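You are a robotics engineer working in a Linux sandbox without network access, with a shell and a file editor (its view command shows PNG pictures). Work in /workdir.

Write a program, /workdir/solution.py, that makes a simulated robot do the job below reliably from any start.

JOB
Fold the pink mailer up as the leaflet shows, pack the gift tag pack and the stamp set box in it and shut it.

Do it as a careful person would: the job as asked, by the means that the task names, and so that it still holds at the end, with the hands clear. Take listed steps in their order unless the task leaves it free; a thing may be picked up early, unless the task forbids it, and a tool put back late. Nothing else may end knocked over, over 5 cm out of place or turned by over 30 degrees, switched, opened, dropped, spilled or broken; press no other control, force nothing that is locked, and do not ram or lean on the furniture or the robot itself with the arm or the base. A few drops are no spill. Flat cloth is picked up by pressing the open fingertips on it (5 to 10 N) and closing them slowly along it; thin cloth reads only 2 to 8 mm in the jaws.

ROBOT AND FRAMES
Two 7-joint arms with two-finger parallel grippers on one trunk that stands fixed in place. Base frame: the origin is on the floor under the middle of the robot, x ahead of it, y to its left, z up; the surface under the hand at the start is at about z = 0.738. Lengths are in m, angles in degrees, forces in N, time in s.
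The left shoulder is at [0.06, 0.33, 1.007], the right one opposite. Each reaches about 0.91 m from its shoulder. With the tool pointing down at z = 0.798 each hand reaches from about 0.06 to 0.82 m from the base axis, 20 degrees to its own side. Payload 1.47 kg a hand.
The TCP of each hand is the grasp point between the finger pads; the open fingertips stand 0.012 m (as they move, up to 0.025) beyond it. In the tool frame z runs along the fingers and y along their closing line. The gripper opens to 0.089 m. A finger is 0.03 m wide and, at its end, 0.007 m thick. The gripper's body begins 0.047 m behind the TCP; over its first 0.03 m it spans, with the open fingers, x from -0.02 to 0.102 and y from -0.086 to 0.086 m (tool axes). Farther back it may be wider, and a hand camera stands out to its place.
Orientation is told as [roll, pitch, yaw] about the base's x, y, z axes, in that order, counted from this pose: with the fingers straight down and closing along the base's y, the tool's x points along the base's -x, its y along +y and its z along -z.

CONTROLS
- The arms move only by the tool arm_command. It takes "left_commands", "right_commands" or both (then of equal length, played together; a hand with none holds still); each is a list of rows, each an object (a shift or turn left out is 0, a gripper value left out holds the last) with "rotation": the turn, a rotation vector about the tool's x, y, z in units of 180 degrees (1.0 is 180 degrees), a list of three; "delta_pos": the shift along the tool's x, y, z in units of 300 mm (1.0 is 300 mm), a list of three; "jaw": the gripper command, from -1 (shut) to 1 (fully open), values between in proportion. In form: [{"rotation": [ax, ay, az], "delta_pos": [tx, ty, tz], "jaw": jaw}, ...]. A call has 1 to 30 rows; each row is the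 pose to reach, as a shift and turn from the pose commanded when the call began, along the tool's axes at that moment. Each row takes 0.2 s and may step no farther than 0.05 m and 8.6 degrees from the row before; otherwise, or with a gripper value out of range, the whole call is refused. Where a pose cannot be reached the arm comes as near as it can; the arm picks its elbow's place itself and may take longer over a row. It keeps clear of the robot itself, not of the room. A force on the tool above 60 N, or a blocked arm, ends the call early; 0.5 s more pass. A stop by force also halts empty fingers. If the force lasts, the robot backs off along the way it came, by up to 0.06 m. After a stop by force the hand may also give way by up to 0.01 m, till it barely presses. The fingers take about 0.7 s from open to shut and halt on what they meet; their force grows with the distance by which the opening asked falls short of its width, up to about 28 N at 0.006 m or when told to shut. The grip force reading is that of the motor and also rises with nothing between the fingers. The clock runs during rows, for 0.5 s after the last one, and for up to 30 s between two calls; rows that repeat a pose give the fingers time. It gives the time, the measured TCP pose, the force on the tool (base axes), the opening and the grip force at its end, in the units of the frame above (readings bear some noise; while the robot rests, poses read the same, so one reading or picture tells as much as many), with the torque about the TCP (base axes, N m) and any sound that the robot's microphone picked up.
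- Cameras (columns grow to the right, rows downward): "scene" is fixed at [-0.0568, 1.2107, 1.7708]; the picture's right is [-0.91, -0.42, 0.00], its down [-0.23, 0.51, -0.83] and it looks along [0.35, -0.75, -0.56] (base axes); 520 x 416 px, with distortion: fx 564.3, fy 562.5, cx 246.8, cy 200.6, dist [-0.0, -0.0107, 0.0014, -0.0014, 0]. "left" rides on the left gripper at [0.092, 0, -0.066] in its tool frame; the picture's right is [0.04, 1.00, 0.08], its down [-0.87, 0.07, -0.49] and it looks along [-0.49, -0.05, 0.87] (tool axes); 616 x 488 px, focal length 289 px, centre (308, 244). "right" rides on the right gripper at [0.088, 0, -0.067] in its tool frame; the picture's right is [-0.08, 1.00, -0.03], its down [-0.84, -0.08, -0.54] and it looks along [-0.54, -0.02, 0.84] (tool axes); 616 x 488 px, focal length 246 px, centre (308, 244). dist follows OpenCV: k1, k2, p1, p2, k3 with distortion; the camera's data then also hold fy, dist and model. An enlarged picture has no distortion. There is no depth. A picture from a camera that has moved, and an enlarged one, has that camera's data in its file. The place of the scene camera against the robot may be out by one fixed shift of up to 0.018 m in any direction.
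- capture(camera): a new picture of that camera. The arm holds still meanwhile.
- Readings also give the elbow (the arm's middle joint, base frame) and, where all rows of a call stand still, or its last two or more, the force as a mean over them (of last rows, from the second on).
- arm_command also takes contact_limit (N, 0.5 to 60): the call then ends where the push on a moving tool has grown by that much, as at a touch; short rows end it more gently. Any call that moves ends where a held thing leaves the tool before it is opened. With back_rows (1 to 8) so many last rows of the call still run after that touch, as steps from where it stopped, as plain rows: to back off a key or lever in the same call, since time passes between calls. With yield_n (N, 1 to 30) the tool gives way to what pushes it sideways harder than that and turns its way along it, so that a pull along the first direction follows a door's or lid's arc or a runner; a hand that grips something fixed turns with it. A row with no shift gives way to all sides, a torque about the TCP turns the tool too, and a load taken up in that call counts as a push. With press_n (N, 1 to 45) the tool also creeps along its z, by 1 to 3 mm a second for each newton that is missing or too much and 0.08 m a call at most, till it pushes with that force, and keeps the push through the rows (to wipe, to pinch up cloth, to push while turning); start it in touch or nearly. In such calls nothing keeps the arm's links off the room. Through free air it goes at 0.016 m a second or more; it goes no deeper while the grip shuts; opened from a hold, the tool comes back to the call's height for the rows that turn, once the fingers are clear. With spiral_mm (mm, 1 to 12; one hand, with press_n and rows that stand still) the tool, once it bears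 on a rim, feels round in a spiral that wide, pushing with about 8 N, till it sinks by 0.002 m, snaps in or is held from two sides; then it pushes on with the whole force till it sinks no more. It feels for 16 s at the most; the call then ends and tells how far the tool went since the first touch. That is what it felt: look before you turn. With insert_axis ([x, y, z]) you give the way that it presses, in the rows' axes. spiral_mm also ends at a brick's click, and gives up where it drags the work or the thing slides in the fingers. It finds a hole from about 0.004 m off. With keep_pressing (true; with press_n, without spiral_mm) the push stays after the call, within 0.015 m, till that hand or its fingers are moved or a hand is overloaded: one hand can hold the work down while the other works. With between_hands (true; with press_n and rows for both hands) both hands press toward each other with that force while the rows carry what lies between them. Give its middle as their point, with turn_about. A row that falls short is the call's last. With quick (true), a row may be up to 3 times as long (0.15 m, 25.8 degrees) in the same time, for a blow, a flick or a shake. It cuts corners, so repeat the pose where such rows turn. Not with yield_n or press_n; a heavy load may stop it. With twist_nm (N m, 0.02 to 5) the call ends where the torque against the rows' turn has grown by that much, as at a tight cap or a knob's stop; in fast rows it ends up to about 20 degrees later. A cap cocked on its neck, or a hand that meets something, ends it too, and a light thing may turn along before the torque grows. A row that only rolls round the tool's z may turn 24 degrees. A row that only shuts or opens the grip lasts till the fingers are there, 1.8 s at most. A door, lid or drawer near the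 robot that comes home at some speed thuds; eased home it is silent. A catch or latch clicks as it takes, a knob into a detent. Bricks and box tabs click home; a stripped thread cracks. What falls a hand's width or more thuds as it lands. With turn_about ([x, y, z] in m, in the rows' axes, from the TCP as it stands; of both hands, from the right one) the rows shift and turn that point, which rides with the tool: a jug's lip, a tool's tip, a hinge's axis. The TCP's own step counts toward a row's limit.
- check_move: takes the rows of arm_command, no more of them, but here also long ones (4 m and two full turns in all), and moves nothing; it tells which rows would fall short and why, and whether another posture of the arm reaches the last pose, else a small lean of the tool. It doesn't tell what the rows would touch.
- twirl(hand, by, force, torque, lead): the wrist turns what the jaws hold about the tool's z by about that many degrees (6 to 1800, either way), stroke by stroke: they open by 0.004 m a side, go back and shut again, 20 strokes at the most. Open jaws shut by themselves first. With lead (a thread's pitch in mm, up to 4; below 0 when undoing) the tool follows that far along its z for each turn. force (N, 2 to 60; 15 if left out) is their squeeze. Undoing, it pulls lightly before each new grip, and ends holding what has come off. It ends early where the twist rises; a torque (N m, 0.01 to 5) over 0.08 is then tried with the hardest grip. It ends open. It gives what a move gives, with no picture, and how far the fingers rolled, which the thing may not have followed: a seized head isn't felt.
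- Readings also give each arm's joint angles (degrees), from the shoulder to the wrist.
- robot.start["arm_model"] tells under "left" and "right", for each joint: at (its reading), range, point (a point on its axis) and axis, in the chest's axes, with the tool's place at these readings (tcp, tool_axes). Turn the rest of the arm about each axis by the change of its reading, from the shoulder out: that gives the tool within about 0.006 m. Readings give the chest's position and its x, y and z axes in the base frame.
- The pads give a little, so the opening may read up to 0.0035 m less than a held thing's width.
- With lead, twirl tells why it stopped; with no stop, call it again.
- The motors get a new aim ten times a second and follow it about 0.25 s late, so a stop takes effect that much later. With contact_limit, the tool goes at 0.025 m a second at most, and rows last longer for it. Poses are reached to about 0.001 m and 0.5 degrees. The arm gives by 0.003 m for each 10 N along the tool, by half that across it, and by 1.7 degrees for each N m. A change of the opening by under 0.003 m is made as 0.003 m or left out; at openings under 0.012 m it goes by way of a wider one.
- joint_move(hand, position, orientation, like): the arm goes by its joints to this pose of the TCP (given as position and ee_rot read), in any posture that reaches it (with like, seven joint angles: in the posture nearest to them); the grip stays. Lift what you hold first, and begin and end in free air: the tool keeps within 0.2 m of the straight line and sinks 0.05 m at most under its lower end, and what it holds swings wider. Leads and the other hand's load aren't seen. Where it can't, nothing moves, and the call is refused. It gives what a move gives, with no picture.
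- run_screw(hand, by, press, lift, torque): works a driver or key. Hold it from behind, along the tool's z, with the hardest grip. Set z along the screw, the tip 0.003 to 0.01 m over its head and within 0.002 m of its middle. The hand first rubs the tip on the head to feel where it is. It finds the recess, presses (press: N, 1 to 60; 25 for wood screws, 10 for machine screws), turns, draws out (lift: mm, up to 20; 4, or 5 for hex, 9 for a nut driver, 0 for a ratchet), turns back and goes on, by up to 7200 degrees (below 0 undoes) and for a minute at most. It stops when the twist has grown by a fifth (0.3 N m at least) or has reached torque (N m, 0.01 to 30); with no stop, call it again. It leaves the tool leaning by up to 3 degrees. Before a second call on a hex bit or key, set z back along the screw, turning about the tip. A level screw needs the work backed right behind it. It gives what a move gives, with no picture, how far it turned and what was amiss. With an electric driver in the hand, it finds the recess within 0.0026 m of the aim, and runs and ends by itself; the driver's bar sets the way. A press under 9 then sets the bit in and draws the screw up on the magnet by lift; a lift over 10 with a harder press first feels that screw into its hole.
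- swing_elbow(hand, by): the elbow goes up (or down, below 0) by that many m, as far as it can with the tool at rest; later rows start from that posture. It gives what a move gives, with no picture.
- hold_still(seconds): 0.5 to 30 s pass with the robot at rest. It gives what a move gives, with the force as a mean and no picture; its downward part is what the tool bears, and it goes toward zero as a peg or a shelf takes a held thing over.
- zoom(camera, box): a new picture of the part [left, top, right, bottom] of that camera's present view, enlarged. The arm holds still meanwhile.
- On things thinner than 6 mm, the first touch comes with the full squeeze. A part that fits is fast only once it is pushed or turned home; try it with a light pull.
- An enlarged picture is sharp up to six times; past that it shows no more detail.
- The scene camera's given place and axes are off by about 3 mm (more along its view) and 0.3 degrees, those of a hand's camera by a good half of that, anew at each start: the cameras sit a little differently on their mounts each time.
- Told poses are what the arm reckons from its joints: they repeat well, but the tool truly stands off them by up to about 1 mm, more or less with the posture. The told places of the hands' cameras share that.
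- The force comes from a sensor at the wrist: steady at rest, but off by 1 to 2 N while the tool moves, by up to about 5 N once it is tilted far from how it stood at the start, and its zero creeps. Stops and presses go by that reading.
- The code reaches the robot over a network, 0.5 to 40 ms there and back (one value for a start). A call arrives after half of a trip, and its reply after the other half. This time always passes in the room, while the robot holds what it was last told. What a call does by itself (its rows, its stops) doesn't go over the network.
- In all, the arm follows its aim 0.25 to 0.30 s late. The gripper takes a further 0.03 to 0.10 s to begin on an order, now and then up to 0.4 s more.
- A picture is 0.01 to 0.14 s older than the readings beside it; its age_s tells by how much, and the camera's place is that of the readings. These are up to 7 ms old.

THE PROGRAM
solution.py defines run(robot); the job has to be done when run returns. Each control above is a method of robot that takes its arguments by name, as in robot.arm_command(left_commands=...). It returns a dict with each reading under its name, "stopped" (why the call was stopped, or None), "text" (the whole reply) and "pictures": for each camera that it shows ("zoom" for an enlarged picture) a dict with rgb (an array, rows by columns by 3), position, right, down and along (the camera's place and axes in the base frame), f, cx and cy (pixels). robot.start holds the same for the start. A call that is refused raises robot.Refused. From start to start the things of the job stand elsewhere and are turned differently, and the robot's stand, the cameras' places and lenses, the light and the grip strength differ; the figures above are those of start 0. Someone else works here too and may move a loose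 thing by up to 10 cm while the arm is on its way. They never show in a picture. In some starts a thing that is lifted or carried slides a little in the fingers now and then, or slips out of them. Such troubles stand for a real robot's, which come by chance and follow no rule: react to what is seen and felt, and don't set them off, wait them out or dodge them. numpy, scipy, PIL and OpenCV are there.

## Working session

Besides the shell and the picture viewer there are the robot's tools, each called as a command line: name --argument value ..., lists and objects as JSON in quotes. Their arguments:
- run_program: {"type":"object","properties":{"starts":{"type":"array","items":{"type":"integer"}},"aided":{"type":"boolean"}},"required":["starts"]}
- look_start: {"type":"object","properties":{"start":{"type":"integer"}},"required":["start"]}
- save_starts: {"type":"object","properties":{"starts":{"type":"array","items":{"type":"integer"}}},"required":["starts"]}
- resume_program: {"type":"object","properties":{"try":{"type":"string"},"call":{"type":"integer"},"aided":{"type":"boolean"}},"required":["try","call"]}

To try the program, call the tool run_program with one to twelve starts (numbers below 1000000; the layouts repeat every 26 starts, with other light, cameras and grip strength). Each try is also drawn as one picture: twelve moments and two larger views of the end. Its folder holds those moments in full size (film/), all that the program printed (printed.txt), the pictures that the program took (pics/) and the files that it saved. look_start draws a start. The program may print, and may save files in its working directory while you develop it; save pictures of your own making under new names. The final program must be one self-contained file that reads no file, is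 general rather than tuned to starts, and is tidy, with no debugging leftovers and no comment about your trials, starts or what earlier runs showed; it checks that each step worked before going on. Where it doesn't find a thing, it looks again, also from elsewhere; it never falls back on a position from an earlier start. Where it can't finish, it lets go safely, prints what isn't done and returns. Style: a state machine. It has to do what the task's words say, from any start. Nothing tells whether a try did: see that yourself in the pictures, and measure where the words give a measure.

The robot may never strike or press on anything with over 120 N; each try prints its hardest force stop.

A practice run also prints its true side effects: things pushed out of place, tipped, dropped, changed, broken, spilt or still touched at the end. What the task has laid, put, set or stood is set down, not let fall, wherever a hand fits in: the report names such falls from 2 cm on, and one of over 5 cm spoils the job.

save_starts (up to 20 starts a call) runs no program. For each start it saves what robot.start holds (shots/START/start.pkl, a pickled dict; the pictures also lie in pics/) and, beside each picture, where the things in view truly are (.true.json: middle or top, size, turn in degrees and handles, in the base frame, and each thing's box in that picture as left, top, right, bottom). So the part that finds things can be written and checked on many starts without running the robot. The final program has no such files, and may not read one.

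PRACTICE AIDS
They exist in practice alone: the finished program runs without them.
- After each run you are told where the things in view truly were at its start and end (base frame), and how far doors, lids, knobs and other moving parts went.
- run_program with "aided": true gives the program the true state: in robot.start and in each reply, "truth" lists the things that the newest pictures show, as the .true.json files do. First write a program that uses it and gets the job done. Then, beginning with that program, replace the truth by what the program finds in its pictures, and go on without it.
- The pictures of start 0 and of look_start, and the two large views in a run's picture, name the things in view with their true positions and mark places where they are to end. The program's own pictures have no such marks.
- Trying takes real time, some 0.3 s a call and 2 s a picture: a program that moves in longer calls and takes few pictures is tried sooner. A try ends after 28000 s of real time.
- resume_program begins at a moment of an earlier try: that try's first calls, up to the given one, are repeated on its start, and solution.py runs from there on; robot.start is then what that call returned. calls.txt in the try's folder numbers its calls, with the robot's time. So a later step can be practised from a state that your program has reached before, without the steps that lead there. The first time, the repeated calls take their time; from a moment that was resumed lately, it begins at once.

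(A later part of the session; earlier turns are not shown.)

View /workdir/pics/m.png

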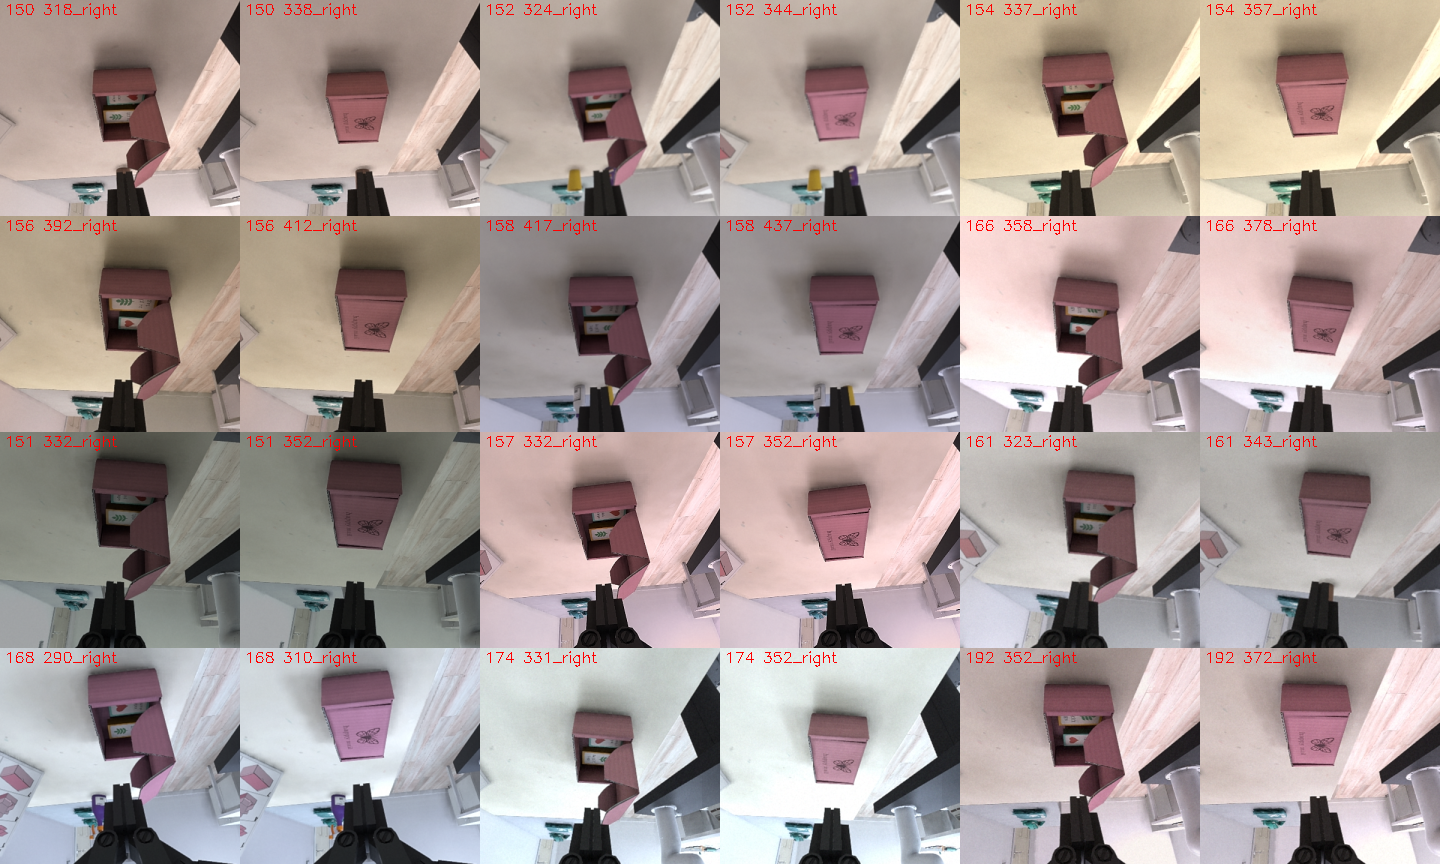

